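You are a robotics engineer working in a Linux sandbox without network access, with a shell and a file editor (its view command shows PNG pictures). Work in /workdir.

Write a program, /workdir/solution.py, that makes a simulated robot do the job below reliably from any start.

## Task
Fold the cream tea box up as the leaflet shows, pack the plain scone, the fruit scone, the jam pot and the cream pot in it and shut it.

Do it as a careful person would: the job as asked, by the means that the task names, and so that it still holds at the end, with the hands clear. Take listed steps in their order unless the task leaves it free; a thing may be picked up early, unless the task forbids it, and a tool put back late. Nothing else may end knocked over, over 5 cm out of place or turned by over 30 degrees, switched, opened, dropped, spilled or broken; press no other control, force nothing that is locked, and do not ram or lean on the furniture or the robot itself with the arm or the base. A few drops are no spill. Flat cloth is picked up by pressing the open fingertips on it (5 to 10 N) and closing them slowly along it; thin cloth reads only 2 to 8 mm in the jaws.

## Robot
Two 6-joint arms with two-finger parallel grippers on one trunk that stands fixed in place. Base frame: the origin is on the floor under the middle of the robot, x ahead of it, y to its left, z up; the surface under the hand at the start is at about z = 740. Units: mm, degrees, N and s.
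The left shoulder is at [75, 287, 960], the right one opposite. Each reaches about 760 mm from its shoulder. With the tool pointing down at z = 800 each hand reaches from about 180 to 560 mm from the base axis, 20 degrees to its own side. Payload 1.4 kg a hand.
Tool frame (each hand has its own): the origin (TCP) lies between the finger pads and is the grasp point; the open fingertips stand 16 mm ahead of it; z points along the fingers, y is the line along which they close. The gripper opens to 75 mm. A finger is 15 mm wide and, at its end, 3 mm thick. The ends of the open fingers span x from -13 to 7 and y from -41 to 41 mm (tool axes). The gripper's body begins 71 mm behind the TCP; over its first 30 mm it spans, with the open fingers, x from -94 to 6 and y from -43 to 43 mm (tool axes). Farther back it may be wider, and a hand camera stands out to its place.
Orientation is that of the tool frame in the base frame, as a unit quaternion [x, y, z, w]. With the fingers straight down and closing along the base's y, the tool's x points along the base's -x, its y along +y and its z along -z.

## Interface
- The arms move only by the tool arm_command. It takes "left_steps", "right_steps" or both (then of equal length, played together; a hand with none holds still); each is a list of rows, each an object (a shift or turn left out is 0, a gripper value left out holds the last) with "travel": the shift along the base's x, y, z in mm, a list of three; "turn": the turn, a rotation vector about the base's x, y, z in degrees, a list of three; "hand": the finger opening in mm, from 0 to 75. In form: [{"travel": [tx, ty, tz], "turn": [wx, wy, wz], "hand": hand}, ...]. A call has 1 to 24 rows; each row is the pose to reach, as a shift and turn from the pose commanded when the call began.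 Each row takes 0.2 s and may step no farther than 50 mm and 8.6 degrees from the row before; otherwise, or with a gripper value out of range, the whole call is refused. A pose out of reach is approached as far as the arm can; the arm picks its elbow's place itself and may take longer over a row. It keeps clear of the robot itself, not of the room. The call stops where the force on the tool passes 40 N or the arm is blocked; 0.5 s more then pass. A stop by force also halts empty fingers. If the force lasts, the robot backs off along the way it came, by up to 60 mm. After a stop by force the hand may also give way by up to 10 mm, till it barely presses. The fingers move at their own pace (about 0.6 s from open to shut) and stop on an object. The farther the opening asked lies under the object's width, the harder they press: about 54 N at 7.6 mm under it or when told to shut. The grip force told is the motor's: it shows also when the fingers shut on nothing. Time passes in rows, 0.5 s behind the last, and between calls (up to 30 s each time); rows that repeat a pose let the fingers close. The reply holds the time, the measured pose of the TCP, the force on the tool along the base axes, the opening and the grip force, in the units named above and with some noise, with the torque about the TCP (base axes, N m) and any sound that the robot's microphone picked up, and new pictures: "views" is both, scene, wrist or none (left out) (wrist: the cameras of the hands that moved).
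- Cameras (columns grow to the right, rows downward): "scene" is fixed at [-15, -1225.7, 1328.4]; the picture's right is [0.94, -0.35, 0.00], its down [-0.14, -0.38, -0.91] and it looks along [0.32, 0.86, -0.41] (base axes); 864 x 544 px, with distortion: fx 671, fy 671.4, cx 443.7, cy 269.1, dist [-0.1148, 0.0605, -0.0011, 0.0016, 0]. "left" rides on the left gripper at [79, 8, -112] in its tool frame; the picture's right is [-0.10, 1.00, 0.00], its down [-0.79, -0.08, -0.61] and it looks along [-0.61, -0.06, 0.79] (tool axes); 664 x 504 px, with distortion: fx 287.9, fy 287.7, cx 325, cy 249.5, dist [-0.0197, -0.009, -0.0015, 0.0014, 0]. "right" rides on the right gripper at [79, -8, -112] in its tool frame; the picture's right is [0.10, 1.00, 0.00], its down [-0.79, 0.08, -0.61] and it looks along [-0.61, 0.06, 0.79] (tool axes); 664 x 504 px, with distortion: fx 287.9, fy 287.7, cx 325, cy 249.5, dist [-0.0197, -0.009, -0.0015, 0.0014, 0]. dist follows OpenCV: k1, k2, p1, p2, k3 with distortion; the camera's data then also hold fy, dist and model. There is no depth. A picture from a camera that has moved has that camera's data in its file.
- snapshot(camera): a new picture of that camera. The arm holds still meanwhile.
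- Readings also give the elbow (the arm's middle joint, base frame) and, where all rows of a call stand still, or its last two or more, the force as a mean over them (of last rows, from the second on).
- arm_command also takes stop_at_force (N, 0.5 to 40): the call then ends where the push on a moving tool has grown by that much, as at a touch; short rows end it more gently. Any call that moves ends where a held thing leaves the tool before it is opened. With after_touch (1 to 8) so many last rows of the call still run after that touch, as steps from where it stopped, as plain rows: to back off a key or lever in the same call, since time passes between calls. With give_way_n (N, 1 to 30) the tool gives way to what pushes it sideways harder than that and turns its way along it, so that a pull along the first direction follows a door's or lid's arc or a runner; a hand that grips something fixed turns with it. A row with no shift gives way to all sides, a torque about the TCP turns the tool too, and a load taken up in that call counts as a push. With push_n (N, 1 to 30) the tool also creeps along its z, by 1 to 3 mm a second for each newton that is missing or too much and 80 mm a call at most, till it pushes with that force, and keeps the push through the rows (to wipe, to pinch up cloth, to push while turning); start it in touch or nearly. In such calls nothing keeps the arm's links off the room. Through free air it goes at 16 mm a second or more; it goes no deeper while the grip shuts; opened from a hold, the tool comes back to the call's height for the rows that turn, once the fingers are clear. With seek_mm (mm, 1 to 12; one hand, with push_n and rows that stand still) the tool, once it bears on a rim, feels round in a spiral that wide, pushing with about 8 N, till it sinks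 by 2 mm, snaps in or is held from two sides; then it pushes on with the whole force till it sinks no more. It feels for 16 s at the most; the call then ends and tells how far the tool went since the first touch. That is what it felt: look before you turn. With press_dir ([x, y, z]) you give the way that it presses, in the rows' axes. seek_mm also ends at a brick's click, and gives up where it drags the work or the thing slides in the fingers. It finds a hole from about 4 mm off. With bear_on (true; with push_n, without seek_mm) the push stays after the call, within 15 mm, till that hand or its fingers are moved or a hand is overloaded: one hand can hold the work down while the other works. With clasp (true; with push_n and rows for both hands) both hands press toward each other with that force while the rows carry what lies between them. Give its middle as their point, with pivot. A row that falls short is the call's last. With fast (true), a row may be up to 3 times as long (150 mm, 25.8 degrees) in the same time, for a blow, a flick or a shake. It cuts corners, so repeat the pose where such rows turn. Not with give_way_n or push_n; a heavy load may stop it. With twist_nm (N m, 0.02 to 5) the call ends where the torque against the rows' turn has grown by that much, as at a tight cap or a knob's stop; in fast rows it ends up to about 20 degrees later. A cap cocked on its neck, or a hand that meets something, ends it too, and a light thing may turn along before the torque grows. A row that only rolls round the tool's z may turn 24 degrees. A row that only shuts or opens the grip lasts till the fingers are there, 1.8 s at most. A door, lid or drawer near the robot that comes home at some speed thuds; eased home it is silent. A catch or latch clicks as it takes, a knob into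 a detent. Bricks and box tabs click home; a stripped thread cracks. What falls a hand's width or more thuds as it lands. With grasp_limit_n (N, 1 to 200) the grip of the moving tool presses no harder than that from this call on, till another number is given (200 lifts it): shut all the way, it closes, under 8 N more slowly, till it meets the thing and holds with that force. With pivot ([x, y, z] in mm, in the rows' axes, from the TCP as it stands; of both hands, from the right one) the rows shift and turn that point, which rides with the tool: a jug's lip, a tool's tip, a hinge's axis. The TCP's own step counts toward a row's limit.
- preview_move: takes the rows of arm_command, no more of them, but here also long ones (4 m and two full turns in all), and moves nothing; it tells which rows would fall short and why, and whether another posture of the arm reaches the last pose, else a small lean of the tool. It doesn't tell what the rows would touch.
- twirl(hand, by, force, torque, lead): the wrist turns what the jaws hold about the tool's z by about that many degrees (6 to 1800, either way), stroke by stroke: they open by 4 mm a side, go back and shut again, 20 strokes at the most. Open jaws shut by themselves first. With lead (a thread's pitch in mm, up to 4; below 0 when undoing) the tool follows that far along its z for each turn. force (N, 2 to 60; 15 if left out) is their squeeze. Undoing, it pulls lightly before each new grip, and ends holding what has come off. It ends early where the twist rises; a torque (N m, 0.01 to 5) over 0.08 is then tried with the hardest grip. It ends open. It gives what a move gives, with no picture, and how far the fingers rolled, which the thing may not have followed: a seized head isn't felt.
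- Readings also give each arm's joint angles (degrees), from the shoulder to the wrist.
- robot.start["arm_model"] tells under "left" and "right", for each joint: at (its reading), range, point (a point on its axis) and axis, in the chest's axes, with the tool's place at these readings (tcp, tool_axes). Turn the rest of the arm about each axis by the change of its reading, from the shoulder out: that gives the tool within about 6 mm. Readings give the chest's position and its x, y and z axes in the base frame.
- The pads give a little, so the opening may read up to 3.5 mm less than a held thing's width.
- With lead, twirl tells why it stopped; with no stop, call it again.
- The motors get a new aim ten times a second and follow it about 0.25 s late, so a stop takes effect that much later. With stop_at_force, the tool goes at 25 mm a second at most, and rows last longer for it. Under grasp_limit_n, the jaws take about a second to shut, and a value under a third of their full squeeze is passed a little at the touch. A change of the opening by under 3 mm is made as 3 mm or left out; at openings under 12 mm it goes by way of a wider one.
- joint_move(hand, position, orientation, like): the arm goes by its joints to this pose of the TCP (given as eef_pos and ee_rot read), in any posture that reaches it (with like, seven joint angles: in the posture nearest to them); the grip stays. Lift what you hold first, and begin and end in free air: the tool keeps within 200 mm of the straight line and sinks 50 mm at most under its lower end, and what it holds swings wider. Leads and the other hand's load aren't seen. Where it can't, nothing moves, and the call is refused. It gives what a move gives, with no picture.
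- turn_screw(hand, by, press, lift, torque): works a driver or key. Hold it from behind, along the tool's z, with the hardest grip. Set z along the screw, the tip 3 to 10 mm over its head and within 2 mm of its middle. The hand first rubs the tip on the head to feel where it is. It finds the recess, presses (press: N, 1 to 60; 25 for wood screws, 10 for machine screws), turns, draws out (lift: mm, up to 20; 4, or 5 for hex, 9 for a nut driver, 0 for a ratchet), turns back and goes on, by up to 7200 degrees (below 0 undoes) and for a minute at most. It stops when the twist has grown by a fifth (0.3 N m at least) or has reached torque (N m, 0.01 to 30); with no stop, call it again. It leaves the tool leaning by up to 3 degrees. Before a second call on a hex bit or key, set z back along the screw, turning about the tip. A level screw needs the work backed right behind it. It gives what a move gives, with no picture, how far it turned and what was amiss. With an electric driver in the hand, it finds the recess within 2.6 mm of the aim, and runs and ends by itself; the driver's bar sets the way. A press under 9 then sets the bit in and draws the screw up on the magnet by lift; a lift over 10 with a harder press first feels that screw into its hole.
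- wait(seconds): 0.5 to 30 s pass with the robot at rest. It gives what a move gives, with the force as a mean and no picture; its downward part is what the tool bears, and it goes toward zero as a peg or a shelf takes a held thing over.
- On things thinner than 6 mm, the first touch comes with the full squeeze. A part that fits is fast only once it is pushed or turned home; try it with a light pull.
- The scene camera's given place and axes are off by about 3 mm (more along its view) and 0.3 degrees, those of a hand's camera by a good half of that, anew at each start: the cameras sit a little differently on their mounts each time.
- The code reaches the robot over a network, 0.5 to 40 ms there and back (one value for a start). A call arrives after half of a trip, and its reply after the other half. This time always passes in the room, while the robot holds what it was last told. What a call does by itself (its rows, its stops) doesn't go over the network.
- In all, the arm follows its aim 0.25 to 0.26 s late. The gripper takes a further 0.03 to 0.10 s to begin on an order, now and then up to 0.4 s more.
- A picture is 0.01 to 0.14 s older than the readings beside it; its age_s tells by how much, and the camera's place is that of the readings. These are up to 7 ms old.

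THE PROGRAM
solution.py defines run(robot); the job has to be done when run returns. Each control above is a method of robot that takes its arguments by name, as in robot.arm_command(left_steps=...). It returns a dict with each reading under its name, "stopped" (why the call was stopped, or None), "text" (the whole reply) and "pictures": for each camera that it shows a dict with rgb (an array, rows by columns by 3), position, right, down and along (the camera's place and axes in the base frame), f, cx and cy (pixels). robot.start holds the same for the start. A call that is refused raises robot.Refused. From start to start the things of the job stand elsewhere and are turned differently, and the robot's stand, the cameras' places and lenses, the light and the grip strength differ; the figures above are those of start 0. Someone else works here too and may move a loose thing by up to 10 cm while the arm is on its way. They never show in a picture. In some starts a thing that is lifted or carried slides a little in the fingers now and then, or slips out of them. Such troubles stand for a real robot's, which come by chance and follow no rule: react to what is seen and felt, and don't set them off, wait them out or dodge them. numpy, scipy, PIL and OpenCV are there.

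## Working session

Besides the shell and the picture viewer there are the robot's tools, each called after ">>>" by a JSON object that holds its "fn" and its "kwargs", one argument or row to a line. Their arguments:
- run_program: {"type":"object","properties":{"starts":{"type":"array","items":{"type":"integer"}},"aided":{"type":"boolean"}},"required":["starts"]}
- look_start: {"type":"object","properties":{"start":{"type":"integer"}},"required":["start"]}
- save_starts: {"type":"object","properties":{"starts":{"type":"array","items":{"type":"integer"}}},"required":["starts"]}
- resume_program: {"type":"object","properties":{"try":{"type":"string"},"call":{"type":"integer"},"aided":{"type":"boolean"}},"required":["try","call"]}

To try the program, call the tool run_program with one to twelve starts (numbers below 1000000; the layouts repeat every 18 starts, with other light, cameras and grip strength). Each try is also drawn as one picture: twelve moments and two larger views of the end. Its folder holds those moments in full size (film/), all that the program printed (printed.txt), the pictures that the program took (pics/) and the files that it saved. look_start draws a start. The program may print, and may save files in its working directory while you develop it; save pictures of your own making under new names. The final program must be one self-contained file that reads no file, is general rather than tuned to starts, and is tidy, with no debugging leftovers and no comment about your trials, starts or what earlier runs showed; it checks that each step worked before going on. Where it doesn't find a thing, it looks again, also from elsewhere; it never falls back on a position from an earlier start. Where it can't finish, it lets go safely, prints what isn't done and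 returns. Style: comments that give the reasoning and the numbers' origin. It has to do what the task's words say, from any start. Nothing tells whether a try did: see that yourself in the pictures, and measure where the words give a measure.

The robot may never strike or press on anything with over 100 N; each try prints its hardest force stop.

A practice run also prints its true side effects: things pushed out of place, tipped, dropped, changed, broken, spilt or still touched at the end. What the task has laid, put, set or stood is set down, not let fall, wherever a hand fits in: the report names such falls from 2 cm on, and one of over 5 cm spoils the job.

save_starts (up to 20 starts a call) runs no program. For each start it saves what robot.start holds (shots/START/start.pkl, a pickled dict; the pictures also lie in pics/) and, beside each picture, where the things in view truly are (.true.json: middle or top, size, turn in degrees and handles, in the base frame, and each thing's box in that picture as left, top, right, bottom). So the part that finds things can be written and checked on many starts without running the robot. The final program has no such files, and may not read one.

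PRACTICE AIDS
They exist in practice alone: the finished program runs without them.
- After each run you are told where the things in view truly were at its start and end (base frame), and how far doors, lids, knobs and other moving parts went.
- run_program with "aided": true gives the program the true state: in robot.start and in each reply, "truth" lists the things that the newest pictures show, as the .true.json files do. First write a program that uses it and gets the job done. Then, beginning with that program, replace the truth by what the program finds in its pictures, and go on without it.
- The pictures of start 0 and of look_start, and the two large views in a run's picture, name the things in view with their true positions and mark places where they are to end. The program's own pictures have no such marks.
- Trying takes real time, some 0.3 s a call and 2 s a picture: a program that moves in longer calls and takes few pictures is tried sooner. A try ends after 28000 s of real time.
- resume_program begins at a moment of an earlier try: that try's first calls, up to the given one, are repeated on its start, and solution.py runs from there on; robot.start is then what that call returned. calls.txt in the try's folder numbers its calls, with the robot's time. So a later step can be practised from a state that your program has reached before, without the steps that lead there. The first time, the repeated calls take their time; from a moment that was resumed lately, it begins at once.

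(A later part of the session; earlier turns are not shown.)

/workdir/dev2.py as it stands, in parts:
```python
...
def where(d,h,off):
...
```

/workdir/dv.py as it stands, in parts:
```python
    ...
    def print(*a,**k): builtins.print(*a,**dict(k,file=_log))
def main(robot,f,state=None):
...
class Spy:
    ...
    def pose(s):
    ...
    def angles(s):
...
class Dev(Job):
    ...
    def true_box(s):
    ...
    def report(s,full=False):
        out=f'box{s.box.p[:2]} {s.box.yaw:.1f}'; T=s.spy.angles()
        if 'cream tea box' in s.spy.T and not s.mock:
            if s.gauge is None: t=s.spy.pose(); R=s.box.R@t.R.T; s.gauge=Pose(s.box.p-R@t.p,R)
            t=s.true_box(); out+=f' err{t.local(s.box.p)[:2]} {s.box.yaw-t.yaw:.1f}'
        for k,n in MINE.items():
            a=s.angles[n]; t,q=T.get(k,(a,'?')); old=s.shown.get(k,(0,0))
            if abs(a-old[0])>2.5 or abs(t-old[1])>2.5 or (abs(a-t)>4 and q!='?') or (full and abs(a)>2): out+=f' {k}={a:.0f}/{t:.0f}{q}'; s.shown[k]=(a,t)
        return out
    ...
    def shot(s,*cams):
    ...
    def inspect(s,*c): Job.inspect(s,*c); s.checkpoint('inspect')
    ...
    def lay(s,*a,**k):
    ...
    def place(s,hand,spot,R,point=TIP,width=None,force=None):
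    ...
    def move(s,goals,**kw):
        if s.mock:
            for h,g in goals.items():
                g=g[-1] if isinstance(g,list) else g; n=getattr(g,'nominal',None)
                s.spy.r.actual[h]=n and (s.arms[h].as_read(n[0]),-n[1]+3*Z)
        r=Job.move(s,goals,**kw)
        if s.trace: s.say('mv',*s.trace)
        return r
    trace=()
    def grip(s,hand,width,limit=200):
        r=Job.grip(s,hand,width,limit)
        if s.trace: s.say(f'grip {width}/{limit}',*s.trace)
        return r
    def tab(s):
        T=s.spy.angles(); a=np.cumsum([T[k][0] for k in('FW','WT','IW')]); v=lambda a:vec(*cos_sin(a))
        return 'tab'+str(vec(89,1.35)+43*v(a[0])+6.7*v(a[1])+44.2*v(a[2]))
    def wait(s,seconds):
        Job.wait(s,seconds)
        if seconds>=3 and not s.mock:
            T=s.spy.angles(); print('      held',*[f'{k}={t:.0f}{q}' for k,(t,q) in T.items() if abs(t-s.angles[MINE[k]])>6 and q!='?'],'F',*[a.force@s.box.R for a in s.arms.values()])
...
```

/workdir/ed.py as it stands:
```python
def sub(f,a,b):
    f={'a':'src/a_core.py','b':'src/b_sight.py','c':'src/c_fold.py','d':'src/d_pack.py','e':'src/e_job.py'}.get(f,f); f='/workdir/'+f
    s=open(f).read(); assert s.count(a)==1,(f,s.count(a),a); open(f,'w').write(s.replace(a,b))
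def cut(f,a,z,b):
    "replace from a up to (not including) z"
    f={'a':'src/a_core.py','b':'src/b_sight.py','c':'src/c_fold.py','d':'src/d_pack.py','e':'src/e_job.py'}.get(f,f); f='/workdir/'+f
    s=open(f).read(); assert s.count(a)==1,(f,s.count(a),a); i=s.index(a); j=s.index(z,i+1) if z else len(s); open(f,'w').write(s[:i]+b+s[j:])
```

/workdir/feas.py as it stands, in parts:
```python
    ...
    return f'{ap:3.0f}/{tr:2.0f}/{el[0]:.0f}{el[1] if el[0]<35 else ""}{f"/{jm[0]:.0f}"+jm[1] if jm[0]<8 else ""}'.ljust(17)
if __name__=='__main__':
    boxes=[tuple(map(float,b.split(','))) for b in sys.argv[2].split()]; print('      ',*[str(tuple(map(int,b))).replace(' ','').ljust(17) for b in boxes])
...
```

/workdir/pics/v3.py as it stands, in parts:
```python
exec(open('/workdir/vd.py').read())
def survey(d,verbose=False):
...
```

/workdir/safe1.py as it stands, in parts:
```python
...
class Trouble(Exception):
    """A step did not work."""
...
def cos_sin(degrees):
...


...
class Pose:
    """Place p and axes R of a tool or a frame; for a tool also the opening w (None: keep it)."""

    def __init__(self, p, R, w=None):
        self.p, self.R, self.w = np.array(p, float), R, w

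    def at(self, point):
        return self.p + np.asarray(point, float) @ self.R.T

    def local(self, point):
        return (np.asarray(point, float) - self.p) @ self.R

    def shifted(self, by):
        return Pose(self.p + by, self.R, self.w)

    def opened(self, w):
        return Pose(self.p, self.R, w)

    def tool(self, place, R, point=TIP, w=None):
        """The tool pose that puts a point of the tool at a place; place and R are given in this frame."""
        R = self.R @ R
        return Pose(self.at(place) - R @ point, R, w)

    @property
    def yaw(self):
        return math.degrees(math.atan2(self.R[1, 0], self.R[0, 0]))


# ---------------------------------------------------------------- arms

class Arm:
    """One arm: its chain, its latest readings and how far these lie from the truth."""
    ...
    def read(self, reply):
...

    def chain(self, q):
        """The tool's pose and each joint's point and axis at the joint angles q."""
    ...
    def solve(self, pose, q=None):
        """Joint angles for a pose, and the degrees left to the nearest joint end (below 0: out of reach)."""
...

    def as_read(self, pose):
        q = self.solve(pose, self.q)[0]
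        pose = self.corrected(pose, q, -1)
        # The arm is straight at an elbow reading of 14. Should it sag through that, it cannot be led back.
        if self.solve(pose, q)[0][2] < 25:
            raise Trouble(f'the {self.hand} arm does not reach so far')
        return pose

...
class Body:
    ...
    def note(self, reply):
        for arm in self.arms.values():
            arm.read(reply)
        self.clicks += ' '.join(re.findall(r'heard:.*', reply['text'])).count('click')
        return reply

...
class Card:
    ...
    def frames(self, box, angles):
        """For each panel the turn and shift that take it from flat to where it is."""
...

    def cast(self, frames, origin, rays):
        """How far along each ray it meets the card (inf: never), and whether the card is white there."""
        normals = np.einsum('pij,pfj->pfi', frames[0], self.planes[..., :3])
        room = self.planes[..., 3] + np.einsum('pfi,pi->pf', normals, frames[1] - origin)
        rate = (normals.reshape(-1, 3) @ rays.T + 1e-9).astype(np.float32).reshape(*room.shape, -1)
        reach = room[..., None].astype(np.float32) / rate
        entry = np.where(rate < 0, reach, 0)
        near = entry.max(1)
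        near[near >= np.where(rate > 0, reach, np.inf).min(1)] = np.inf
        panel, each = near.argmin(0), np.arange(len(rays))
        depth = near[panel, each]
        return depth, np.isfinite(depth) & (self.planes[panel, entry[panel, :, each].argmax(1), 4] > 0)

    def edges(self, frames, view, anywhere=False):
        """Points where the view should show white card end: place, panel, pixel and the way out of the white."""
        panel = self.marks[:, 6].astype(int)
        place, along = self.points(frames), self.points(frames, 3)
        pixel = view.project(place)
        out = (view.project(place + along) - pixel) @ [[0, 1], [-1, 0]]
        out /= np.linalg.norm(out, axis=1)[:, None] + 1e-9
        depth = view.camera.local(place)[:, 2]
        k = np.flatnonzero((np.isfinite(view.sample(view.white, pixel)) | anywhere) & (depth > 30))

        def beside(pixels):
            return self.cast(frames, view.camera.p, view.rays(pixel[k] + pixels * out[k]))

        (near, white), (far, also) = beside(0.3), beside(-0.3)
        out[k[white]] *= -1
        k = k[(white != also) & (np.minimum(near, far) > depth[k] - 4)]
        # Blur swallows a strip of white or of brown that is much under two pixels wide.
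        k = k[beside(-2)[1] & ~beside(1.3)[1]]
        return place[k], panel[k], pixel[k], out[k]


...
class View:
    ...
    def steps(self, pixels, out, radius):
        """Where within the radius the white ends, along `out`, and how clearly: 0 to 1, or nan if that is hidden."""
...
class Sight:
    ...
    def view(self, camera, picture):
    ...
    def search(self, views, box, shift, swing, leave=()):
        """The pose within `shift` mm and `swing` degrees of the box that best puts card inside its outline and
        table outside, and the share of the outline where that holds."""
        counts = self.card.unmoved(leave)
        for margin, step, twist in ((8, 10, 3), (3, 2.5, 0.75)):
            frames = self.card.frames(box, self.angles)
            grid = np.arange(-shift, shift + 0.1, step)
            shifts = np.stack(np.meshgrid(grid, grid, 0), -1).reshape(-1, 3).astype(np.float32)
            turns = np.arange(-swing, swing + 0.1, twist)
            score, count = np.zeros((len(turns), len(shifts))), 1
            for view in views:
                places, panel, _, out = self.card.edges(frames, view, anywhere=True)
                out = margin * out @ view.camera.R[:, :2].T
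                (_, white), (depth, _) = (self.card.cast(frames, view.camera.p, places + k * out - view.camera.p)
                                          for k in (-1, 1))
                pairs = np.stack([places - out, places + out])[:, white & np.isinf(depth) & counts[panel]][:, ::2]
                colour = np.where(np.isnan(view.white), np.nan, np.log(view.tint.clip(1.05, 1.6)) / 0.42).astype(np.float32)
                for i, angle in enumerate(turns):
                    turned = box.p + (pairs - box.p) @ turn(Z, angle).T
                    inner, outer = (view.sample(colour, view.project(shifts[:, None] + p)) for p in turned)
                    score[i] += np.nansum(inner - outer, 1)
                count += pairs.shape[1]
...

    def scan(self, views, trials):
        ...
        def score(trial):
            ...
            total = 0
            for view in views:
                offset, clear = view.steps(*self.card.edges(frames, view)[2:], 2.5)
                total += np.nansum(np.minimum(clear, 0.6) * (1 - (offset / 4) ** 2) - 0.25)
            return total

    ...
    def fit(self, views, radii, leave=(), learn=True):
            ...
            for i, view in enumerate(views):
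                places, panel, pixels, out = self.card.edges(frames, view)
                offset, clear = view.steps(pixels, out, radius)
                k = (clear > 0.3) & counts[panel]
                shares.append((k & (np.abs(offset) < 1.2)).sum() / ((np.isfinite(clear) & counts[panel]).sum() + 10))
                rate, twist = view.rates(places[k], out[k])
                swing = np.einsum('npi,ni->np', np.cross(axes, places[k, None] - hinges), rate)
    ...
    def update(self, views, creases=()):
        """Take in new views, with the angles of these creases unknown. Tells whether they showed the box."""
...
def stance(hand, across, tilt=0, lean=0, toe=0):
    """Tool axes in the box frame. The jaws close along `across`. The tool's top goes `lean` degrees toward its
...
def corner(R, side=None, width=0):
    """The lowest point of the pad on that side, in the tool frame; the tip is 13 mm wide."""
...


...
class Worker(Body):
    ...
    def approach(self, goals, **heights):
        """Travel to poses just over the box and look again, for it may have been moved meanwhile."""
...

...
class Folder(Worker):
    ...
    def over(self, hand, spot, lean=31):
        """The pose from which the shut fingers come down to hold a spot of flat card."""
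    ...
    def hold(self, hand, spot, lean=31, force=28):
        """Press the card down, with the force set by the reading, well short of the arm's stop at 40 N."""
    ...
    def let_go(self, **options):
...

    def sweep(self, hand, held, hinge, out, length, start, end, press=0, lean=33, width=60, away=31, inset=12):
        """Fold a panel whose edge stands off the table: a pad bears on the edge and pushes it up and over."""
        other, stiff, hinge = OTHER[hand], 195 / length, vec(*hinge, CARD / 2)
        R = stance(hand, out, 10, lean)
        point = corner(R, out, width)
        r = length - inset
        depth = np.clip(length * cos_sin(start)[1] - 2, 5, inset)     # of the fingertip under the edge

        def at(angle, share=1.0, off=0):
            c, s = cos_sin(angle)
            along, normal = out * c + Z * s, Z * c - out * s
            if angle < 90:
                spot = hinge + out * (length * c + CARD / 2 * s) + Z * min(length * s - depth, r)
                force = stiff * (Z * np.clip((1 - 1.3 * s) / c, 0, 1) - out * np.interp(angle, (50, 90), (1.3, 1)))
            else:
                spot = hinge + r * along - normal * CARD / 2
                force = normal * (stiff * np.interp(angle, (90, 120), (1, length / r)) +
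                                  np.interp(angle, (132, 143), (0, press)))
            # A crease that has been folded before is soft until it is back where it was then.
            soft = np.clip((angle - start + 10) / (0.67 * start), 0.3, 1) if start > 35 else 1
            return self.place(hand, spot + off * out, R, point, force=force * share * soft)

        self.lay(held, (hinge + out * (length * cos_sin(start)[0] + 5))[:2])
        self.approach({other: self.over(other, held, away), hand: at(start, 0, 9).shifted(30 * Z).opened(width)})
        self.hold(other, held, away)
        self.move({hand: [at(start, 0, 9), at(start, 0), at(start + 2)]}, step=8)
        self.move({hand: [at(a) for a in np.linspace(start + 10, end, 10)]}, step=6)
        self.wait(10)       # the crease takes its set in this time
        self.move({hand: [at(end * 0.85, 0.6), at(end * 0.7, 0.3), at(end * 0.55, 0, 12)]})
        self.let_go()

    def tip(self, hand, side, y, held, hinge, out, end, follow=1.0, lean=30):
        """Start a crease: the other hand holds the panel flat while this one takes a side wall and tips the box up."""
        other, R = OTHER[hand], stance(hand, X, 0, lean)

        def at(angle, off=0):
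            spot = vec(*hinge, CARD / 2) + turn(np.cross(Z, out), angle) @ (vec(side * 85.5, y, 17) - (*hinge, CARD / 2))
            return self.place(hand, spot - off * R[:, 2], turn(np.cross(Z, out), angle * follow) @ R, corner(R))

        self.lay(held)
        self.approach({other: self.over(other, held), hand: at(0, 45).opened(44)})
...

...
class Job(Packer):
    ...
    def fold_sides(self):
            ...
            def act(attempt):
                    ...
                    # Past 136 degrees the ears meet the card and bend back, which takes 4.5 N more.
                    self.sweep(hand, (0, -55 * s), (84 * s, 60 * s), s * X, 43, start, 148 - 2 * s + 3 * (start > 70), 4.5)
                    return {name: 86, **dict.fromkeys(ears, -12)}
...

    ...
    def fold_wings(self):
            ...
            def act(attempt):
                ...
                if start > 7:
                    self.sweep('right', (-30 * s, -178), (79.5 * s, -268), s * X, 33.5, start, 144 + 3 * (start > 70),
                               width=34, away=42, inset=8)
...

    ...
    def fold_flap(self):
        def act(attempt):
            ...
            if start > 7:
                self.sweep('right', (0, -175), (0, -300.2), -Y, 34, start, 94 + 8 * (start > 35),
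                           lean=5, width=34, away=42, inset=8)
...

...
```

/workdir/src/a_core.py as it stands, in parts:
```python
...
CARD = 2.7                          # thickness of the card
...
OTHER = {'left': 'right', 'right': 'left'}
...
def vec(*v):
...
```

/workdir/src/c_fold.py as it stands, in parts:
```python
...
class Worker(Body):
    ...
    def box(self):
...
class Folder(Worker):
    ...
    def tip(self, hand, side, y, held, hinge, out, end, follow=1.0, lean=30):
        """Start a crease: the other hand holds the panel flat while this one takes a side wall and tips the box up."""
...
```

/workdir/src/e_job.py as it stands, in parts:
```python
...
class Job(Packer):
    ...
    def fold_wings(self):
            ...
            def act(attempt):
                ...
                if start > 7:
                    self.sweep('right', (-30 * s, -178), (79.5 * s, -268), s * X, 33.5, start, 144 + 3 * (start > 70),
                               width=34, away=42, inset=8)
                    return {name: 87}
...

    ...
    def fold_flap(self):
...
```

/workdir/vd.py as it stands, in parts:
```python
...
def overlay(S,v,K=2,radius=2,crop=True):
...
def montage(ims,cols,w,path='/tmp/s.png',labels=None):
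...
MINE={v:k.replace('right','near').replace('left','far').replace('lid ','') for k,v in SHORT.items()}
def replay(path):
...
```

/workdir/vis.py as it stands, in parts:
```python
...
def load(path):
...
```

```bash
cd /workdir; python3 - <<'E'
exec(open('ed.py').read())
sub('a','''    def as_read(self, pose):''','''    @property
    def bent(self):
        """The true pose under a load: the joints flex unseen in proportion to how far they lag the command."""
        q, asked = (self.solve(pose, self.q)[0] for pose in (self.reading, self.command))
        straight, bent = (self.chain(q + k * (q - asked) * self.FLEX / (self.GIVE - self.FLEX))[0] for k in (0, 1))
        return Pose(self.pose.p + bent.p - straight.p, bent.R @ straight.R.T @ self.pose.R)

    def as_read(self, pose):''')
cut('c','    def sweep(self','    def tip(self','''    def sweep(self, hand, held, hinge, out, length, start, end, press=0, lean=33, width=60, away=31, inset=12):
        """Fold a panel whose edge stands off the table: a pad bears on the edge and pushes it up and over."""
        other, stiff, hinge = OTHER[hand], 195 / length, vec(*hinge, CARD / 2)
        R = stance(hand, out, 10, lean)
        point = corner(R, out, width)
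        r = length - inset
        depth = np.clip(length * cos_sin(start)[1] - 2, 5, inset)     # of the fingertip under the edge

        def contact(angle):
            """Where the fingertip is at that angle, and how it pushes."""
            c, s = cos_sin(angle)
            along, normal = out * c + Z * s, Z * c - out * s
            if angle < 90:
                return (hinge + out * (length * c + CARD / 2 * s) + Z * min(length * s - depth, r),
                        stiff * (Z * np.clip((1 - 1.3 * s) / c, 0, 1) - out * np.interp(angle, (50, 90), (1.3, 1))))
            return (hinge + r * along - normal * CARD / 2,
                    normal * (stiff * np.interp(angle, (90, 120), (1, length / r)) + np.interp(angle, (132, 143), (0, press))))

        def at(angle, share=1.0, off=0):
            spot, force = contact(angle)
            # A crease that has been folded before is soft until it is back where it was then.
            soft = np.clip((angle - start + 10) / (0.67 * start), 0.3, 1) if start > 35 else 1
            return self.place(hand, spot + off * out + share * lag, R, point, force=force * share * soft)

        lag = np.zeros(3)
        self.lay(held, (hinge + out * (length * cos_sin(start)[0] + 5))[:2])
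        self.approach({other: self.over(other, held, away), hand: at(start, 0, 9).shifted(30 * Z).opened(width)})
        self.hold(other, held, away)
        self.move({hand: [at(start, 0, 9), at(start, 0), at(start + 2)]}, step=8)
        # The tip slips over the edge if it runs ahead of the plan, so its lead or lag is made good on the way.
        stages = [start, *(a for a in (70, 88, 104, 122) if start + 8 < a < end - 8), end]
        for low, high in zip(stages, stages[1:]):
            self.move({hand: [at(a) for a in np.linspace(low, high, 5)[1:]]}, step=6, rest=1)
            miss = contact(high)[0] - self.box.local(self.arms[hand].bent.at(point))
            self.staged(high, miss)
            if miss @ out > 22:
                raise Trouble('the finger has slipped over the edge')
            lag += np.clip(miss, -12, 12) * (out * out + Z)
        self.wait(10)       # the crease takes its set in this time
        self.move({hand: [at(end * 0.85, 0.6), at(end * 0.7, 0.3), at(end * 0.55, 0, 12)]})
        self.let_go()

''')
sub('dv.py','''    trace=()
''','''    trace=()
    def staged(s,a,miss):
        T=s.spy.angles(); print(f'   st{a:.0f}',np.round(miss[[0,2]] if abs(miss[0])>abs(miss[1]) or not s.watch or s.watch[0]!='FL' else miss[1:],1),*[f'{T[k][0]:.0f}{T[k][1]}' for k in s.watch]) if s.watch else 0
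''')
E
cat > t1.py <<'E'
def run(robot):
    exec(open("/workdir/dv.py").read(),globals())
    def f(d):
        st=d.staged
        def staged(a,m): d.shot('right'); st(a,m)
        d.staged=staged; d.watch=('RW','LW')
        d.fold_wings()
        d.watch=('FL',); d.fold_flap()
    main(robot,f,'085_start131')
E
sed -i 's/width=34, away=42, inset=8)\r//' src/e_job.py; python3 - <<'E'
exec(open('/workdir/ed.py').read())
sub('e','''144 + 3 * (start > 70),
                               width=34, away=42, inset=8)''','''144 + 3 * (start > 70),
                               width=34, away=42, inset=10)''')
E
cp t1.py solution.py
```

```text
(no output)
```

>>> {"fn": "resume_program", "kwargs": {
  "try": "085_start131",
  "call": 274,
  "aided": true
}}

```text
start 131: the program ran to its end; ended at 733 s after 163 calls; force stops 0; side effects: none; picture: runs/087_start131/film.png
truly, at the start (base frame, mm): cream tea box middle [485.0, -126.0, 741.0], turned -176.0 degrees; plain scone middle [474.0, 262.0, 760.0], turned 147.0 degrees; cream tea box inside top [485.0, -128.0, 743.0], turned -176.0 degrees; fruit scone middle [550.0, 213.0, 760.0], turned -173.0 degrees; jam pot middle [330.0, -477.0, 760.0], turned -113.0 degrees; cream pot middle [413.0, -512.0, 759.0], turned -113.0 degrees; cream tea box right back ear middle [387.0, -242.0, 741.0], turned to 0.0 degrees (shut 90.0, open 0.0); cream tea box right side middle [379.0, -133.0, 741.0], turned to 0.0 degrees (shut 90.0, open 0.0); cream tea box right lid wing middle [403.0, -351.0, 741.0], turned to 0.0 degrees (shut 90.0, open 0.0); cream tea box back wall middle [492.0, -237.0, 741.0], turned to -0.0 degrees (shut 90.0, open 0.0); cream tea box lid middle [498.0, -342.0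, 741.0], turned to 0.0 degrees (shut 90.0, open 0.0); scone tray middle [512.0, 237.0, 745.0], turned -123.0 degrees; cream tea box right front ear middle [372.0, -20.0, 741.0], turned to -0.0 degrees (shut 90.0, open 0.0); preserves tray middle [372.0, -494.0, 745.0], turned -113.0 degrees; cream tea box lid flap middle [505.0, -443.0, 741.0], turned to 0.0 degrees (shut 90.0, open 0.0); cream tea box front wall middle [478.0, -15.0, 741.0], turned to -0.0 degrees (shut 90.0, open 0.0)
truly, at the end (base frame, mm): cream tea box middle [393.0, 41.0, 744.0], turned 178.0 degrees; plain scone middle [476.0, 266.0, 760.0], turned 146.0 degrees; cream tea box inside top [393.0, 39.0, 745.0], turned 178.0 degrees; fruit scone middle [550.0, 215.0, 760.0], turned -175.0 degrees; jam pot middle [330.0, -477.0, 760.0], turned -113.0 degrees; cream pot middle [413.0, -512.0, 759.0], turned -113.0 degrees; cream tea box right side middle [309.0, 45.0, 765.0], turned to 89.5 degrees (shut 90.0, open 0.0); cream tea box wall top middle [396.0, 128.0, 785.0], turned to 88.6 degrees (shut 90.0, open 0.0); cream tea box right lid wing middle [303.0, -175.0, 759.0], turned to 86.2 degrees (shut 90.0, open 0.0); cream tea box inner wall middle [396.0, 123.0, 764.0], turned to 90.4 degrees (shut 90.0, open 0.0); cream tea box lid middle [383.0, -175.0, 742.0], turned to 3.6 degrees (shut 90.0, open 0.0); cream tea box front wall middle [396.0, 130.0, 763.0], turned to 89.3 degrees (shut 90.0, open 0.0); cream tea box right back ear middle [329.0, -42.0, 767.0], turned to 89.5 degrees (shut 90.0, open 0.0); cream tea box lid flap middle [379.0, -270.0, 755.0], turned to 51.4 degrees (shut 90.0, open 0.0); cream tea box left lid wing middle [464.0, -182.0, 759.0], turned to 87.2 degrees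 (shut 90.0, open 0.0); cream tea box left side middle [476.0, 38.0, 765.0], turned to 90.5 degrees (shut 90.0, open 0.0)
truly, parts that move: cream tea box right back ear turns from 90 (shut) to 0 (open) degrees: 0 at the start, 0 to 90 on the way, 89.5 at the end; cream tea box right side turns from 90 (shut) to 0 (open) degrees: 0 at the start, 0 to 90.2 on the way, 89.5 at the end; cream tea box right lid wing turns from 90 (shut) to 0 (open) degrees: 0 at the start, 0 to 145.2 on the way, 86.2 at the end; cream tea box back wall turns from 90 (shut) to 0 (open) degrees: -0 at the start, -25.5 to 2.2 on the way, -5.4 at the end; cream tea box lid turns from 90 (shut) to 0 (open) degrees: 0 at the start, -8.4 to 12.3 on the way, 3.6 at the end; cream tea box right front ear turns from 90 (shut) to 0 (open) degrees: -0 at the start, -0 to 89.5 on the way, 89.5 at the end; cream tea box lid flap turns from 90 (shut) to 0 (open) degrees: 0 at the start, 0 to 89.1 on the way, 51.4 at the end; cream tea box front wall turns from 90 (shut) to 0 (open) degrees: -0 at the start, -0 to 89.3 on the way, 89.3 at the end
done
```

```bash
cd /workdir; python3 lg.py $(ls runs | tail -1)
```

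```text
resumed i 485.6 485.7 | 274 SWEEP right 34 11 144 | 278 a [89 62] box[383.9 46 ] -0.6 RS=90/89 LS=90/91 RFE=90/90? LFE=90/90? RBE=89/90 LBE=94/94 FW=89/89? WT=88/89? IW=91/90 RW=16/15 | st70 [-1.7 -0.8] 85 1 | st88 [-2.5 -0.7] 104 1 | st104 [-1.2 0.5] 116 1 | st122 [-37.8 -8 ] 63 1 | fold the near wing: the finger has slipped over the edge | 298 i [64 66] (367,93) -1.2 RW=62/63 LW=3/1? | 298 SWEEP right 34 62 144 | st88 [-7.6 -2.7] 110 1 | st104 [-6.9 -1.5] 122 1 | st122 [-6.9 -1.8] 132 1 | st144 [-6.4 -1.3] 145 1 | held RW=145 | 321 i [59 45] (368,93) -1.2 RW=80/86 | 321 SWEEP right 34 80 147 | 325 a [82 81] (369,92) -1.5 RW=85/86 | st104 [-9.5 -3.5] 122 1 | st122 [-26.8 -7.3] 87 1 | fold the near wing: the finger has slipped over the edge | 341 i [64 70] (346,139) -1.9 | 341 TIP left -1 0 43 | 341 HAUL [383 50] | 355 i [66 67] (384,50) 0.3 | held BW=-9 LID=12 LW=34 | 374 i [56 88] (386,48) 0.6 LW=20/13 | 374 SWEEP right 34 20 144 | 378 a [84 51] (386,46) 0.4 RW=83/86 LW=14/13 | st70 [-14.7 5.1] 86 44 | st88 [7.7 0.4] 86 102 | st104 [9.7 0.9] 86 118 | st122 [10.1 -1.1] 86 132 | st144 [14.6 -1.7] 86 146 | held LW=147 | 399 i [60 86] (389,45) -2.1 RW=86/86 LW=85/87 | 399 TIP left -1 -30 38 | held BW=-26 LID=-8 FL=46 | 418 i [58 61] (388,43) -1.9 LBE=97/94? BW=0/4~ LID=-1/3 FL=18/18 | 418 SWEEP right 34 18 94 | 422 a [67 75] (387,42) -1.9 BW=1/-6 LID=-1/3 | st70 [-4.4 0 ] 72 | st94 [2.2 0.9] 88 | held BW=-5 FL=89 | 437 i [59 63] (388,43) -1.9 BW=0/-5 LID=-1/4 FL=50/51
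```

```bash
cd /workdir; python3 - <<'E'
exec(open('ed.py').read())
cut('a','    @property\n    def bent','    def as_read','')
cut('c','    def sweep(self','    def tip(self','''    def sweep(self, hand, held, hinge, out, length, start, end, press=0, lean=33, width=60, away=31, inset=12, over=10):
        """Fold a panel whose edge stands off the table: a pad bears on the edge and pushes it up and over."""
        other, stiff, hinge = OTHER[hand], 195 / length, vec(*hinge, CARD / 2)
        r = length - inset
        depth = np.clip(length * cos_sin(start)[1] - 2, 5, inset)     # of the fingertip under the edge

        def at(angle, share=1.0, off=0):
            c, s = cos_sin(angle)
            along, normal = out * c + Z * s, Z * c - out * s
            # A short panel would snap through under the fingertip, so the tool tilts over with it and keeps its
            # edge on the pad. The jaws narrow meanwhile, to keep the idle finger off the card.
            tilt = np.interp(angle, (55, 125), (10, over))
            R, w = stance(hand, out, tilt, lean), np.interp(tilt, (-18, 6), (14, width))
            if angle < 90:
                spot = hinge + out * (length * c + CARD / 2 * s) + Z * min(length * s - depth, r)
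                force = stiff * (Z * np.clip((1 - 1.3 * s) / c, 0, 1) - out * np.interp(angle, (50, 90), (1.3, 1)))
            else:
                c, s = cos_sin(max(angle, 90 - tilt))
                spot = hinge + length * along - normal * CARD / 2 - inset * (out * c + Z * s)
                force = normal * (stiff * np.interp(angle + tilt, (100, 130), (1, length / r)) +
                                  np.interp(angle, (132, 143), (0, press)))
            # A crease that has been folded before is soft until it is back where it was then.
            soft = np.clip((angle - start + 10) / (0.67 * start), 0.3, 1) if start > 35 else 1
            return self.place(hand, spot + off * out, R, corner(R, out, w), w, force * share * soft)

        self.lay(held, (hinge + out * (length * cos_sin(start)[0] + 5))[:2])
        self.approach({other: self.over(other, held, away), hand: at(start, 0, 9).shifted(30 * Z)})
        self.hold(other, held, away)
        self.move({hand: [at(start, 0, 9), at(start, 0), at(start + 2)]}, step=8)
        self.move({hand: [at(a) for a in np.linspace(start + 10, end, 10)]}, step=6)
        self.wait(10)       # the crease takes its set in this time
        # The hand leaves upward: should it have slipped over the edge, it would unfold the panel on the way back.
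        self.move({hand: [at(0.87 * end, 0.5), at(0.78 * end, 0), at(0.78 * end, 0).shifted(25 * Z)]})
        self.let_go()

''')
sub('c','''            for arm in self.arms.values():
                arm.command = arm.reading
            with''','''            with''')
sub('e','inset=10)','inset=9, over=-35)')
cut('dv.py','    def staged','    def grip','')
E
cat > t1.py <<'E'
def run(robot):
    exec(open("/workdir/dv.py").read(),globals())
    def f(d):
        d.watch=('RW','LW'); mv=d.move
        def move(goals,**k):
            g=goals.get('right')
            if isinstance(g,list) and len(g)==10:
                out=''
                for p in g:
                    mv({'right':p},**k); d.shot('right'); a=d.arms['right']; T=d.spy.angles(); t=d.true_box()
                    out+=f" {T[d.w][0]:.0f}{T[d.w][1]}/{a.force[0]:.0f}/{t.yaw:.1f}"
                print(out)
            else: mv(goals,**k)
        d.move=move
        d.w='RW'; d.sweep('right', (30, -178), (-79.5, -268), -X, 33.5, 16, 144, width=34, away=42, inset=9, over=-35); d.inspect('near wing')
        d.w='LW'; d.fold_wings()
    main(robot,f,'085_start131')
E
cp t1.py solution.py
```

```text
(no output)
```

>>> {"fn": "resume_program", "kwargs": {
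  "try": "085_start131",
  "call": 274,
  "aided": true
}}

```text
start 131: the program ran to its end; ended at 683 s after 159 calls; force stops 0; side effects: none; picture: runs/088_start131/film.png
truly, at the start (base frame, mm): cream tea box middle [485.0, -126.0, 741.0], turned -176.0 degrees; plain scone middle [474.0, 262.0, 760.0], turned 147.0 degrees; cream tea box inside top [485.0, -128.0, 743.0], turned -176.0 degrees; fruit scone middle [550.0, 213.0, 760.0], turned -173.0 degrees; jam pot middle [330.0, -477.0, 760.0], turned -113.0 degrees; cream pot middle [413.0, -512.0, 759.0], turned -113.0 degrees; cream tea box right back ear middle [387.0, -242.0, 741.0], turned to 0.0 degrees (shut 90.0, open 0.0); cream tea box right side middle [379.0, -133.0, 741.0], turned to 0.0 degrees (shut 90.0, open 0.0); cream tea box right lid wing middle [403.0, -351.0, 741.0], turned to 0.0 degrees (shut 90.0, open 0.0); cream tea box back wall middle [492.0, -237.0, 741.0], turned to -0.0 degrees (shut 90.0, open 0.0); cream tea box lid middle [498.0, -342.0, 741.0], turned to 0.0 degrees (shut 90.0, open 0.0); scone tray middle [512.0, 237.0, 745.0], turned -123.0 degrees; cream tea box right front ear middle [372.0, -20.0, 741.0], turned to -0.0 degrees (shut 90.0, open 0.0); preserves tray middle [372.0, -494.0, 745.0], turned -113.0 degrees; cream tea box lid flap middle [505.0, -443.0, 741.0], turned to 0.0 degrees (shut 90.0, open 0.0); cream tea box front wall middle [478.0, -15.0, 741.0], turned to -0.0 degrees (shut 90.0, open 0.0)
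truly, at the end (base frame, mm): cream tea box middle [397.0, 33.0, 742.0], turned 175.0 degrees; plain scone middle [474.0, 262.0, 760.0], turned 147.0 degrees; cream tea box inside top [397.0, 32.0, 743.0], turned 175.0 degrees; fruit scone middle [550.0, 213.0, 760.0], turned -173.0 degrees; jam pot middle [330.0, -477.0, 760.0], turned -113.0 degrees; cream pot middle [413.0, -512.0, 759.0], turned -113.0 degrees; cream tea box right side middle [314.0, 41.0, 763.0], turned to 90.1 degrees (shut 90.0, open 0.0); cream tea box left lid wing middle [455.0, -192.0, 758.0], turned to 91.8 degrees (shut 90.0, open 0.0); cream tea box wall top middle [406.0, 119.0, 785.0], turned to 88.6 degrees (shut 90.0, open 0.0); cream tea box inner wall middle [405.0, 115.0, 764.0], turned to 90.4 degrees (shut 90.0, open 0.0); cream tea box lid middle [377.0, -182.0, 741.0], turned to 0.1 degrees (shut 90.0, open 0.0); cream tea box front wall middle [406.0, 122.0, 763.0], turned to 89.3 degrees (shut 90.0, open 0.0); cream tea box right back ear middle [330.0, -47.0, 763.0], turned to 89.9 degrees (shut 90.0, open 0.0); cream tea box right lid wing middle [300.0, -178.0, 758.0], turned to 97.6 degrees (shut 90.0, open 0.0); cream tea box left front ear middle [462.0, 113.0, 763.0], turned to 89.6 degrees (shut 90.0, open 0.0); cream tea box left back ear middle [449.0, -56.0, 763.0], turned to 94.2 degrees (shut 90.0, open 0.0)
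truly, parts that move: cream tea box right back ear turns from 90 (shut) to 0 (open) degrees: 0 at the start, 0 to 90 on the way, 89.9 at the end; cream tea box right side turns from 90 (shut) to 0 (open) degrees: 0 at the start, 0 to 90.2 on the way, 90.1 at the end; cream tea box right lid wing turns from 90 (shut) to 0 (open) degrees: 0 at the start, 0 to 162.7 on the way, 97.6 at the end; cream tea box back wall turns from 90 (shut) to 0 (open) degrees: -0 at the start, -9.3 to 2.5 on the way, -0.1 at the end; cream tea box lid turns from 90 (shut) to 0 (open) degrees: 0 at the start, -0.1 to 13 on the way, 0.1 at the end; cream tea box right front ear turns from 90 (shut) to 0 (open) degrees: -0 at the start, -0 to 89.5 on the way, 89.5 at the end; cream tea box lid flap turns from 90 (shut) to 0 (open) degrees: 0 at the start, 0 to 0.2 on the way, 0.2 at the end; cream tea box front wall turns from 90 (shut) to 0 (open) degrees: -0 at the start, -0 to 89.3 on the way, 89.3 at the end
done
```

```bash
cd /workdir; python3 lg.py $(ls runs | tail -1)
```

```text
resumed i 485.6 485.7 | 274 SWEEP right 34 16 144 | 278 a [87 64] (383,46) -0.6 RS=90/89 LS=90/91 RFE=90/90? LFE=90/90? RBE=89/90 LBE=94/94 FW=89/89? WT=88/89? IW=91/90 RW=16/15 | 27/-11/0.8 40/-13/0.9 50/-9/0.9 84/-10/0.9 96/-7/0.9 104/-6/1.4 113/-8/1.4 122/-6/1.4 132/-6/1.4 151/-4/1.4 | held RW=153 | 309 i [60 57] (383,45) 0.4 RW=66/91 LW=3/1 | 309 SWEEP right 34 66 144 | 313 a [75 61] (383,44) 0.2 RW=66/91 | 1/-3/1.4 1/-4/1.4 1/-5/1.4 1/-5/1.4 1/-5/1.4 1/-5/1.4 1/-5/1.4 1/-5/1.4 1/-4/1.4 1/-4/1.4 | held RW=163 | 344 i [57 66] (383,45) 0.4 RW=99/98 | 344 TIP left -1 0 43 | held BW=-9 LID=13 LW=34 | 363 i [54 88] (386,42) 0.6 LW=20/13 | 363 SWEEP right 34 20 144 | 367 a [84 50] (386,40) 0.5 RBE=92/90 RW=94/98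 LW=14/13 | 22/9/0.2 28/10/-0.3 34/11/-1.5 44/11/-2.0 53/10/-2.0 61/10/-2.0 67/8/-2.0 76/6/-2.0 82/5/-2.0 80/7/-2.0 | held LW=81 | 398 i [60 85] (390,38) -2.9 RW=97/98 LW=41/46 | 398 SWEEP right 34 41 144 | 402 a [80 55] (390,37) -2.9 LW=45/46 | 76/8/-2.0 82/11/-2.0 88/8/-3.1 96/9/-3.8 102/7/-3.8 110/8/-3.8 119/10/-3.8 128/5/-3.8 132/7/-3.8 145/4/-3.8 | held LW=154 | 433 i [60 85] (394,35) -5.0 LW=91/92
```

```bash
cd /workdir; python3 - <<'E'
exec(open('ed.py').read())
sub('c','def sweep(self, hand, held, hinge, out, length, start, end,','def sweep(self, crease, hand, held, hinge, out, length, end,')
sub('c','''        r = length - inset
        depth = np.clip(length * cos_sin(start)[1] - 2, 5, inset)     # of the fingertip under the edge
''','''        r, start = length - inset, self.angles[crease]
''')
sub('c','''                spot = hinge + out * (length * c + CARD / 2 * s) + Z * min(length * s - depth, r)
''','''                # The edge sticks to the pad where it first touches, and locks unless the pad keeps rising with it.
                depth = np.clip(length * cos_sin(start)[1] - 2, 5, inset) - np.interp(angle - start, (0, 20), (0, 1.5))
                spot = hinge + out * (length * c + CARD / 2 * s) + Z * min(length * s - depth, r + 2 * c)
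''')
sub('c','''        self.hold(other, held, away)
''','''        start = self.angles[crease]     # now seen from close by
        self.hold(other, held, away)
''')
sub('e',"self.sweep(hand, (0, -55 * s), (84 * s, 60 * s), s * X, 43, start, 148","self.sweep(name, hand, (0, -55 * s), (84 * s, 60 * s), s * X, 43, 148")
sub('e',"self.sweep('right', (-30 * s, -178), (79.5 * s, -268), s * X, 33.5, start, 144 + 3 * (start > 70),","self.sweep(name, 'right', (-30 * s, -178), (79.5 * s, -268), s * X, 33.5, 141 + 4 * (start > 70),")
sub('e',"self.sweep('right', (0, -175), (0, -300.2), -Y, 34, start, 94","self.sweep('flap', 'right', (0, -175), (0, -300.2), -Y, 34, 94")
E
cat vd.py; ls runs/08[158]*/look_*.pkl | wc -l; nproc; du -sh runs; df -h . | tail -1
```

```text
# offline helpers for the vision code
import sys,pickle,json,time,glob,os
for f in ('a_core','b_sight'): exec(compile(open(f'/workdir/src/{f}.py').read(),f'/workdir/src/{f}.py','exec'))
from PIL import Image
np.set_printoptions(suppress=True,linewidth=220,precision=2)
def start(n): return pickle.load(open(f'/workdir/shots/{n}/start.pkl','rb'))
def things(n): return {t['name']:t for c in('scene','left','right') for t in json.load(open(f'/workdir/shots/{n}/pics/000_{c}.true.json'))['things']}
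def overlay(S,v,K=2,radius=2,crop=True):
    im=cv2.resize(np.clip(v.rgb,0,255).astype(np.uint8),None,fx=K,fy=K,interpolation=cv2.INTER_CUBIC)
    m=cv2.resize(np.isnan(v.white).astype(np.uint8),None,fx=K,fy=K,interpolation=cv2.INTER_NEAREST)>0; im[m]=im[m]*0.7+(0,0,50)
    _,_,uv,out=S.card.edges(S.card.frames(S.box,S.angles),v)
    if not len(uv): return im
    off,cl=v.steps(uv,out,radius)
    for q,o,c in zip(uv,off,cl): cv2.circle(im,tuple(((q+.5)*K*16-8).astype(int)),20,(0,0,255) if c!=c else (0,200,0) if c>.3 and abs(o)<1.2 else (255,0,0),-1,cv2.LINE_AA,4)
    if crop:
        a=np.maximum(uv.min(0)-25,0).astype(int)*K; b=(uv.max(0)+25).astype(int)*K; im=im[a[1]:b[1],a[0]:b[0]]
    return im
def montage(ims,cols,w,path='/tmp/s.png',labels=None):
    ims=[cv2.resize(i,None,fx=min(w/i.shape[1],w*.76/i.shape[0]),fy=min(w/i.shape[1],w*.76/i.shape[0]),interpolation=cv2.INTER_AREA) for i in ims]
    rows=[]
    for r in range(0,len(ims),cols):
        h=max(i.shape[0] for i in ims[r:r+cols]); row=np.zeros((h,w*cols,3),np.uint8)
        for k,i in enumerate(ims[r:r+cols]):
            row[:i.shape[0],k*w:k*w+i.shape[1]]=i
            if labels: cv2.putText(row,str(labels[r+k]),(k*w+3,14),0,.5,(0,255,255),1)
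        rows.append(row)
    Image.fromarray(np.vstack(rows)).save(path)
SHORT={'right side':'RS','left side':'LS','right front ear':'RFE','left front ear':'LFE','right back ear':'RBE','left back ear':'LBE','front wall':'FW','wall top':'WT','inner wall':'IW','back wall':'BW','lid':'LID','lid flap':'FL','right lid wing':'RW','left lid wing':'LW'}
MINE={v:k.replace('right','near').replace('left','far').replace('lid ','') for k,v in SHORT.items()}
def replay(path):
    d=pickle.load(open(path,'rb')); arms={h:Arm(d['start'],h) for h in HANDS}
    for a in arms.values(): a.read(d['reply'])
    S=Sight(arms); S.faults[:]=d['faults']; S.doubt=d['doubt'].copy(); S.levers=d['levers']; S.locked=set(d.get('locked',S.locked)); S.box=S.kept=d['box'] and Pose(*d['box']); S.angles.update(d['angles'])
    return d,S,[S.view(c,dict(p,rgb=cv2.imdecode(p['rgb'],1))) for c,p in d['pics'].items()]
def cmp(d,S): return ' '.join(f'{k}={S.angles[MINE[k]]:.0f}/{t:.0f}{q}' for k,(t,q) in d['truth'].items() if abs(t-S.angles[MINE[k]])>3)
606
2
3.3G	runs
/dev/vda        252G  4.8G   77G   6% /
```

```bash
cd /workdir; cat > ev.py <<'E'
# python3 ev.py 'glob' [crease-substring] : replay looks with unknown creases, list mismatches
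import os; os.environ['OMP_NUM_THREADS']=os.environ['OPENBLAS_NUM_THREADS']='1'
exec(open('/workdir/vd.py').read()); cv2.setNumThreads(1)
from multiprocessing import Pool
KEY={v:k for k,v in MINE.items()}
def one(f):
    d=pickle.load(open(f,'rb'))
    if d['caller']=='survey' or d['box'] is None or d['caller'] not in ('inspect','approach','carry','look'): return
    if len(sys.argv)>2 and not (sys.argv[2]=='all' or any(w in c for c in d['creases'] for w in sys.argv[2].split(',')) or d['caller']==sys.argv[2]): return
    if len(sys.argv)<3 and not d['creases']: return
    d,S,V=replay(f); ok=S.update(V,d['creases'])
    return f,ok,d['caller'],[(KEY[c],S.angles[c],*d['truth'].get(KEY[c],(0,'?'))) for c in d['creases']]
if __name__=='__main__':
    t=time.time(); R=[r for r in Pool(2).map(one,sorted(f for g in sys.argv[1].split() for f in glob.glob(f'/workdir/runs/{g}/look_*.pkl')),4) if r]
    E={}
    for f,ok,c,A in R:
        bad=[f'{k}={a:.0f}/{t:.0f}{q}' for k,a,t,q in A if abs(a-t)>(7 if q!='?' else 15)]
        if bad or not ok: print(f[14:].replace('_start','/').replace('/look_','/')[:-4],'' if ok else 'FAIL '+c,*bad,end=' | ')
        for k,a,t,q in A:
            if q!='?' and ok: E.setdefault(k+('lo' if t<30 else ''),[]).append(a-t)
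    print(); print(len(R),f'{time.time()-t:.0f}s',*[f'{k}:{np.median(e):.1f}±{np.percentile(np.abs(e-np.median(e)),85):.1f}({len(e)})' for k,e in sorted(E.items())])
E
python3 ev.py '081* 085* 087* 088*'
```

```text
081/110/0281  RFE=-5/82? LFE=88/-9 | 081/110/0297  RFE=-5/82? | 081/110/0313  RFE=-5/82? | 081/112/0301  IW=107/98 | 081/113/0222  WT=90/82 IW=66/97 | 081/113/0308  LW=22/13 | 081/115/0049 FAIL inspect | 081/115/0053 FAIL inspect | 081/115/0056 FAIL inspect | 081/123/0262  WT=95/78 IW=80/101 | 081/123/0286  IW=107/99 | 081/123/0610 FAIL inspect | 085/128/0218  FW=67/50 WT=79/57 IW=-1/25 | 085/128/0242  WT=88/80 IW=21/99 | 085/128/0580 FAIL inspect | 085/130/0211  IW=106/97 | 085/131/0129  RBE=2/-12 | 085/131/0209  IW=107/99 | 085/133/0256  IW=106/98 | 085/134/0212  IW=106/99 | 085/137/0219  FW=59/50 WT=79/53 IW=-1/40 | 085/137/0243  WT=93/80 IW=65/99 | 088/131/0309  RW=66/91 | 
196 1798371969s BW:2.9±3.3(9) BWlo:2.0±0.6(8) FL:-0.6±1.9(5) FLlo:-0.0±0.0(1) FW:1.1±3.6(12) FWlo:-0.4±0.3(10) IW:7.2±44.5(11) IWlo:-25.5±0.0(1) LBElo:1.8±1.6(24) LFE:1.1±0.3(9) LFElo:-0.1±1.7(15) LID:-1.9±1.7(3) LIDlo:-1.6±2.7(14) LS:0.6±0.2(12) LSlo:-1.8±0.6(8) LW:-1.9±2.3(13) LWlo:4.8±2.3(7) RBE:-0.0±0.2(8) RBElo:-1.5±2.1(33) RFE:0.9±0.4(9) RFElo:-0.6±1.7(30) RS:0.3±0.5(12) RSlo:1.1±0.7(20) RW:-0.8±1.9(25) RWlo:-3.6±0.5(8) WT:5.5±13.5(12)
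```

```bash
cd /workdir; cat > /tmp/a.py <<'E'
exec(open('/workdir/vd.py').read())
d,S,V=replay('runs/088_start131/look_0309.pkl'); S.update(V,d['creases']); ims=[overlay(S,v) for v in V]
def curve(S,V,name,rng):
    out=[]
    for a in rng:
        fr=S.card.frames(S.box,{**S.angles,name:a}); t=[]
        for v in V:
            e=S.card.edges(fr,v); o,c=v.steps(*e[2:],2.5); k=e[1]==S.card.names.index(name)
            t+=[f'{np.nansum(np.minimum(c,.6)*(1-(o/4)**2)-.25):.0f}({k.sum()},{np.nansum(c[k]>.3)})']
        out.append(f'{a}:'+'+'.join(t))
    print(*out)
curve(S,V,'near wing',range(50,110,5))
S.angles['near wing']=91; ims+=[overlay(S,v) for v in V]
montage(ims,2,640)
E
python3 /tmp/a.py
```

```text
50:26(10,0)+27(30,1) 55:27(10,0)+27(28,0) 60:26(10,0)+27(29,1) 65:26(10,0)+28(30,4) 70:26(10,0)+29(30,7) 75:26(10,0)+17(80,7) 80:26(11,1)+17(84,9) 85:22(30,4)+18(76,8) 90:25(36,10)+26(75,25) 95:25(36,11)+28(73,24) 100:20(37,1)+20(72,8) 105:19(37,0)+16(72,3)
```

View /tmp/s.png

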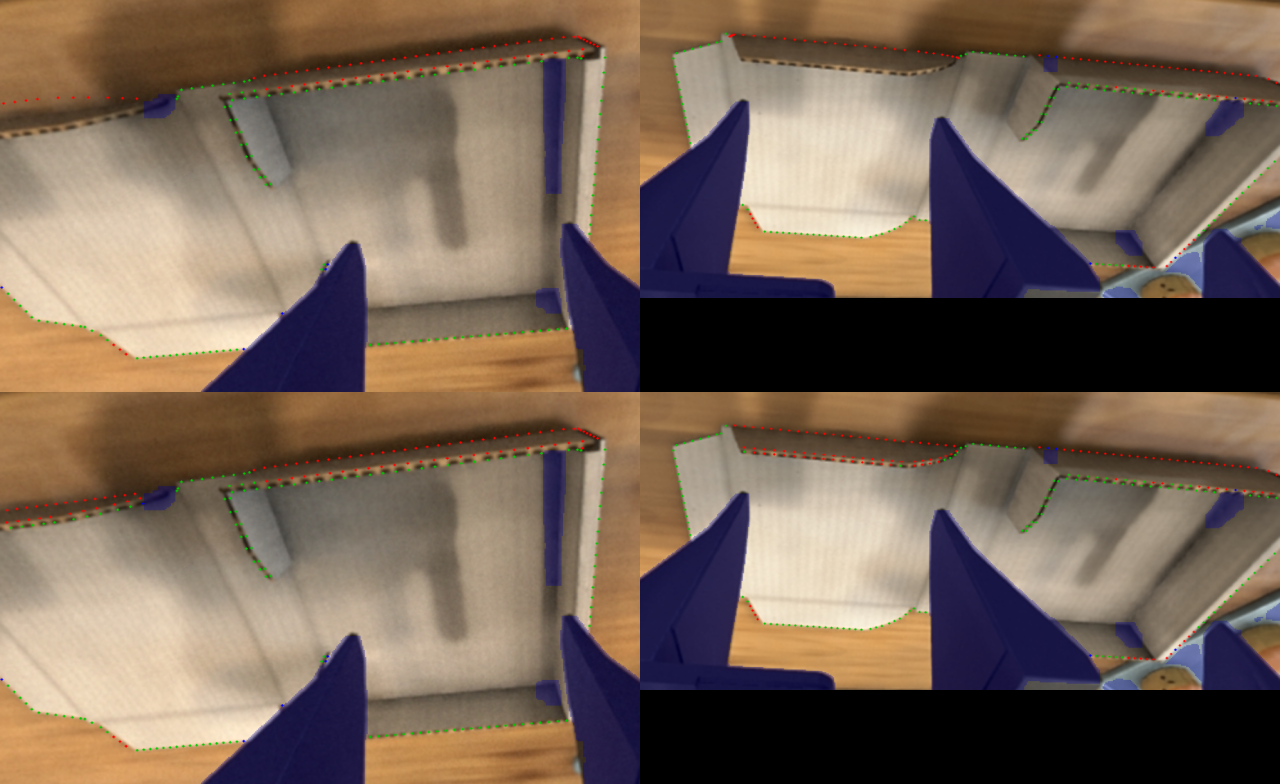

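```bash
cd /workdir; python3 - <<'E'
exec(open('ed.py').read())
sub('b','''        """How far along each ray it meets the card (inf: never), and whether the card is white there."""''','''        """How far along each ray it meets the card (inf: never), whether the card is white there, and whether it
        is sure to look so: the outside of a raised panel may take the colour of the table, which lights it."""''')
sub('b','''        depth = near[panel, each]
        return depth, np.isfinite(depth) & (self.planes[panel, entry[panel, :, each].argmax(1), 4] > 0)
''','''        depth, face = near[panel, each], entry[panel, :, each].argmax(1)
        return depth, np.isfinite(depth) & (self.planes[panel, face, 4] > 0), (face != 1) | (normals[panel, 1, 2] > 0.5)
''')
sub('b','''        """Points where the view should show white card end: place, panel, pixel and the way out of the white."""''','''        """Points where the view should show white card end: place, panel, pixel, the way out of the white, and
        whether the edge is sure to show."""''')
sub('b','(near, white), (far, also) = beside','(near, white, _), (far, also, _) = beside')
sub('b','''        k = k[beside(-2)[1] & ~beside(1.3)[1]]
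        return place[k], panel[k], pixel[k], out[k]
''','''        _, white, sure = beside(-2)
        wide = white & ~beside(1.3)[1]
        return (*(values[k[wide]] for values in (place, panel, pixel, out)), sure[wide])
''')
sub('b','places, panel, _, out = self.card.edges','places, panel, _, out, _ = self.card.edges')
sub('b','''(_, white), (depth, _) = (self.card.cast(frames, view.camera.p, places + k * out - view.camera.p)
                                          for k in (-1, 1))''','''(_, white, _), (depth, *_) = (self.card.cast(frames, view.camera.p, places + k * out - view.camera.p)
                                              for k in (-1, 1))''')
sub('b','''                offset, clear = view.steps(*self.card.edges(frames, view)[2:], 2.5)
                total += np.nansum(np.minimum(clear, 0.6) * (1 - (offset / 4) ** 2) - 0.25)
''','''                _, _, pixels, out, sure = self.card.edges(frames, view)
                offset, clear = view.steps(pixels, out, 2.5)
                merit = np.minimum(clear, 0.6) * (1 - (offset / 4) ** 2) - 0.25
                total += np.nansum(np.where(sure, merit, merit.clip(-0.05)))
''')
sub('b','places, panel, pixels, out = self.card.edges(frames, view)','places, panel, pixels, out, sure = self.card.edges(frames, view)')
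sub('b','''                shares.append((k & (np.abs(offset) < 1.2)).sum() / ((np.isfinite(clear) & counts[panel]).sum() + 10))
''','''                met = k & (np.abs(offset) < 1.2)
                shares.append(met.sum() / ((np.isfinite(clear) & counts[panel] & (sure | met)).sum() + 10))
''')
sub('vd.py','_,_,uv,out=S.card','_,_,uv,out,_=S.card')
sub('ev.py','t=time.time(); R','t0=time.time(); R'); sub('ev.py','time.time()-t:','time.time()-t0:')
E
python3 ev.py '081* 085* 087* 088*'
```

```text
081/110/0281  RFE=-5/82? LFE=88/-9 | 081/110/0297  RFE=-5/82? | 081/110/0313  RFE=-5/82? | 081/112/0301  IW=107/98 | 081/113/0222  WT=90/82 IW=66/97 | 081/113/0308  LW=22/13 | 081/115/0049 FAIL inspect | 081/115/0053 FAIL inspect | 081/115/0056 FAIL inspect | 081/123/0262  WT=95/78 IW=80/101 | 085/128/0218  FW=89/50 WT=-1/57 IW=32/25 | 085/128/0242  IW=107/99 | 085/130/0211  IW=106/97 | 085/131/0209  IW=107/99 | 085/133/0256  IW=106/98 | 085/134/0212  IW=106/99 | 085/137/0219  FW=106/50 WT=101/53 IW=5/40 | 085/137/0243  WT=93/80 IW=65/99 | 
196 93s BW:-0.1±3.1(11) BWlo:2.0±0.6(8) FL:-0.6±1.9(5) FLlo:-0.0±0.0(1) FW:1.1±14.0(12) FWlo:-0.4±0.3(10) IW:7.2±39.6(11) IWlo:7.5±0.0(1) LBElo:1.8±1.6(24) LFE:1.1±0.3(9) LFElo:-0.1±1.7(15) LID:-3.0±1.3(5) LIDlo:-1.7±2.6(14) LS:0.6±0.2(12) LSlo:-1.8±0.6(8) LW:-1.9±2.3(13) LWlo:4.8±2.3(7) RBE:-0.0±0.2(8) RBElo:-1.5±2.0(33) RFE:0.9±0.4(9) RFElo:-0.6±1.7(30) RS:0.3±0.5(12) RSlo:1.1±0.7(20) RW:-0.7±1.8(25) RWlo:-3.6±0.5(8) WT:3.0±25.0(12)
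```

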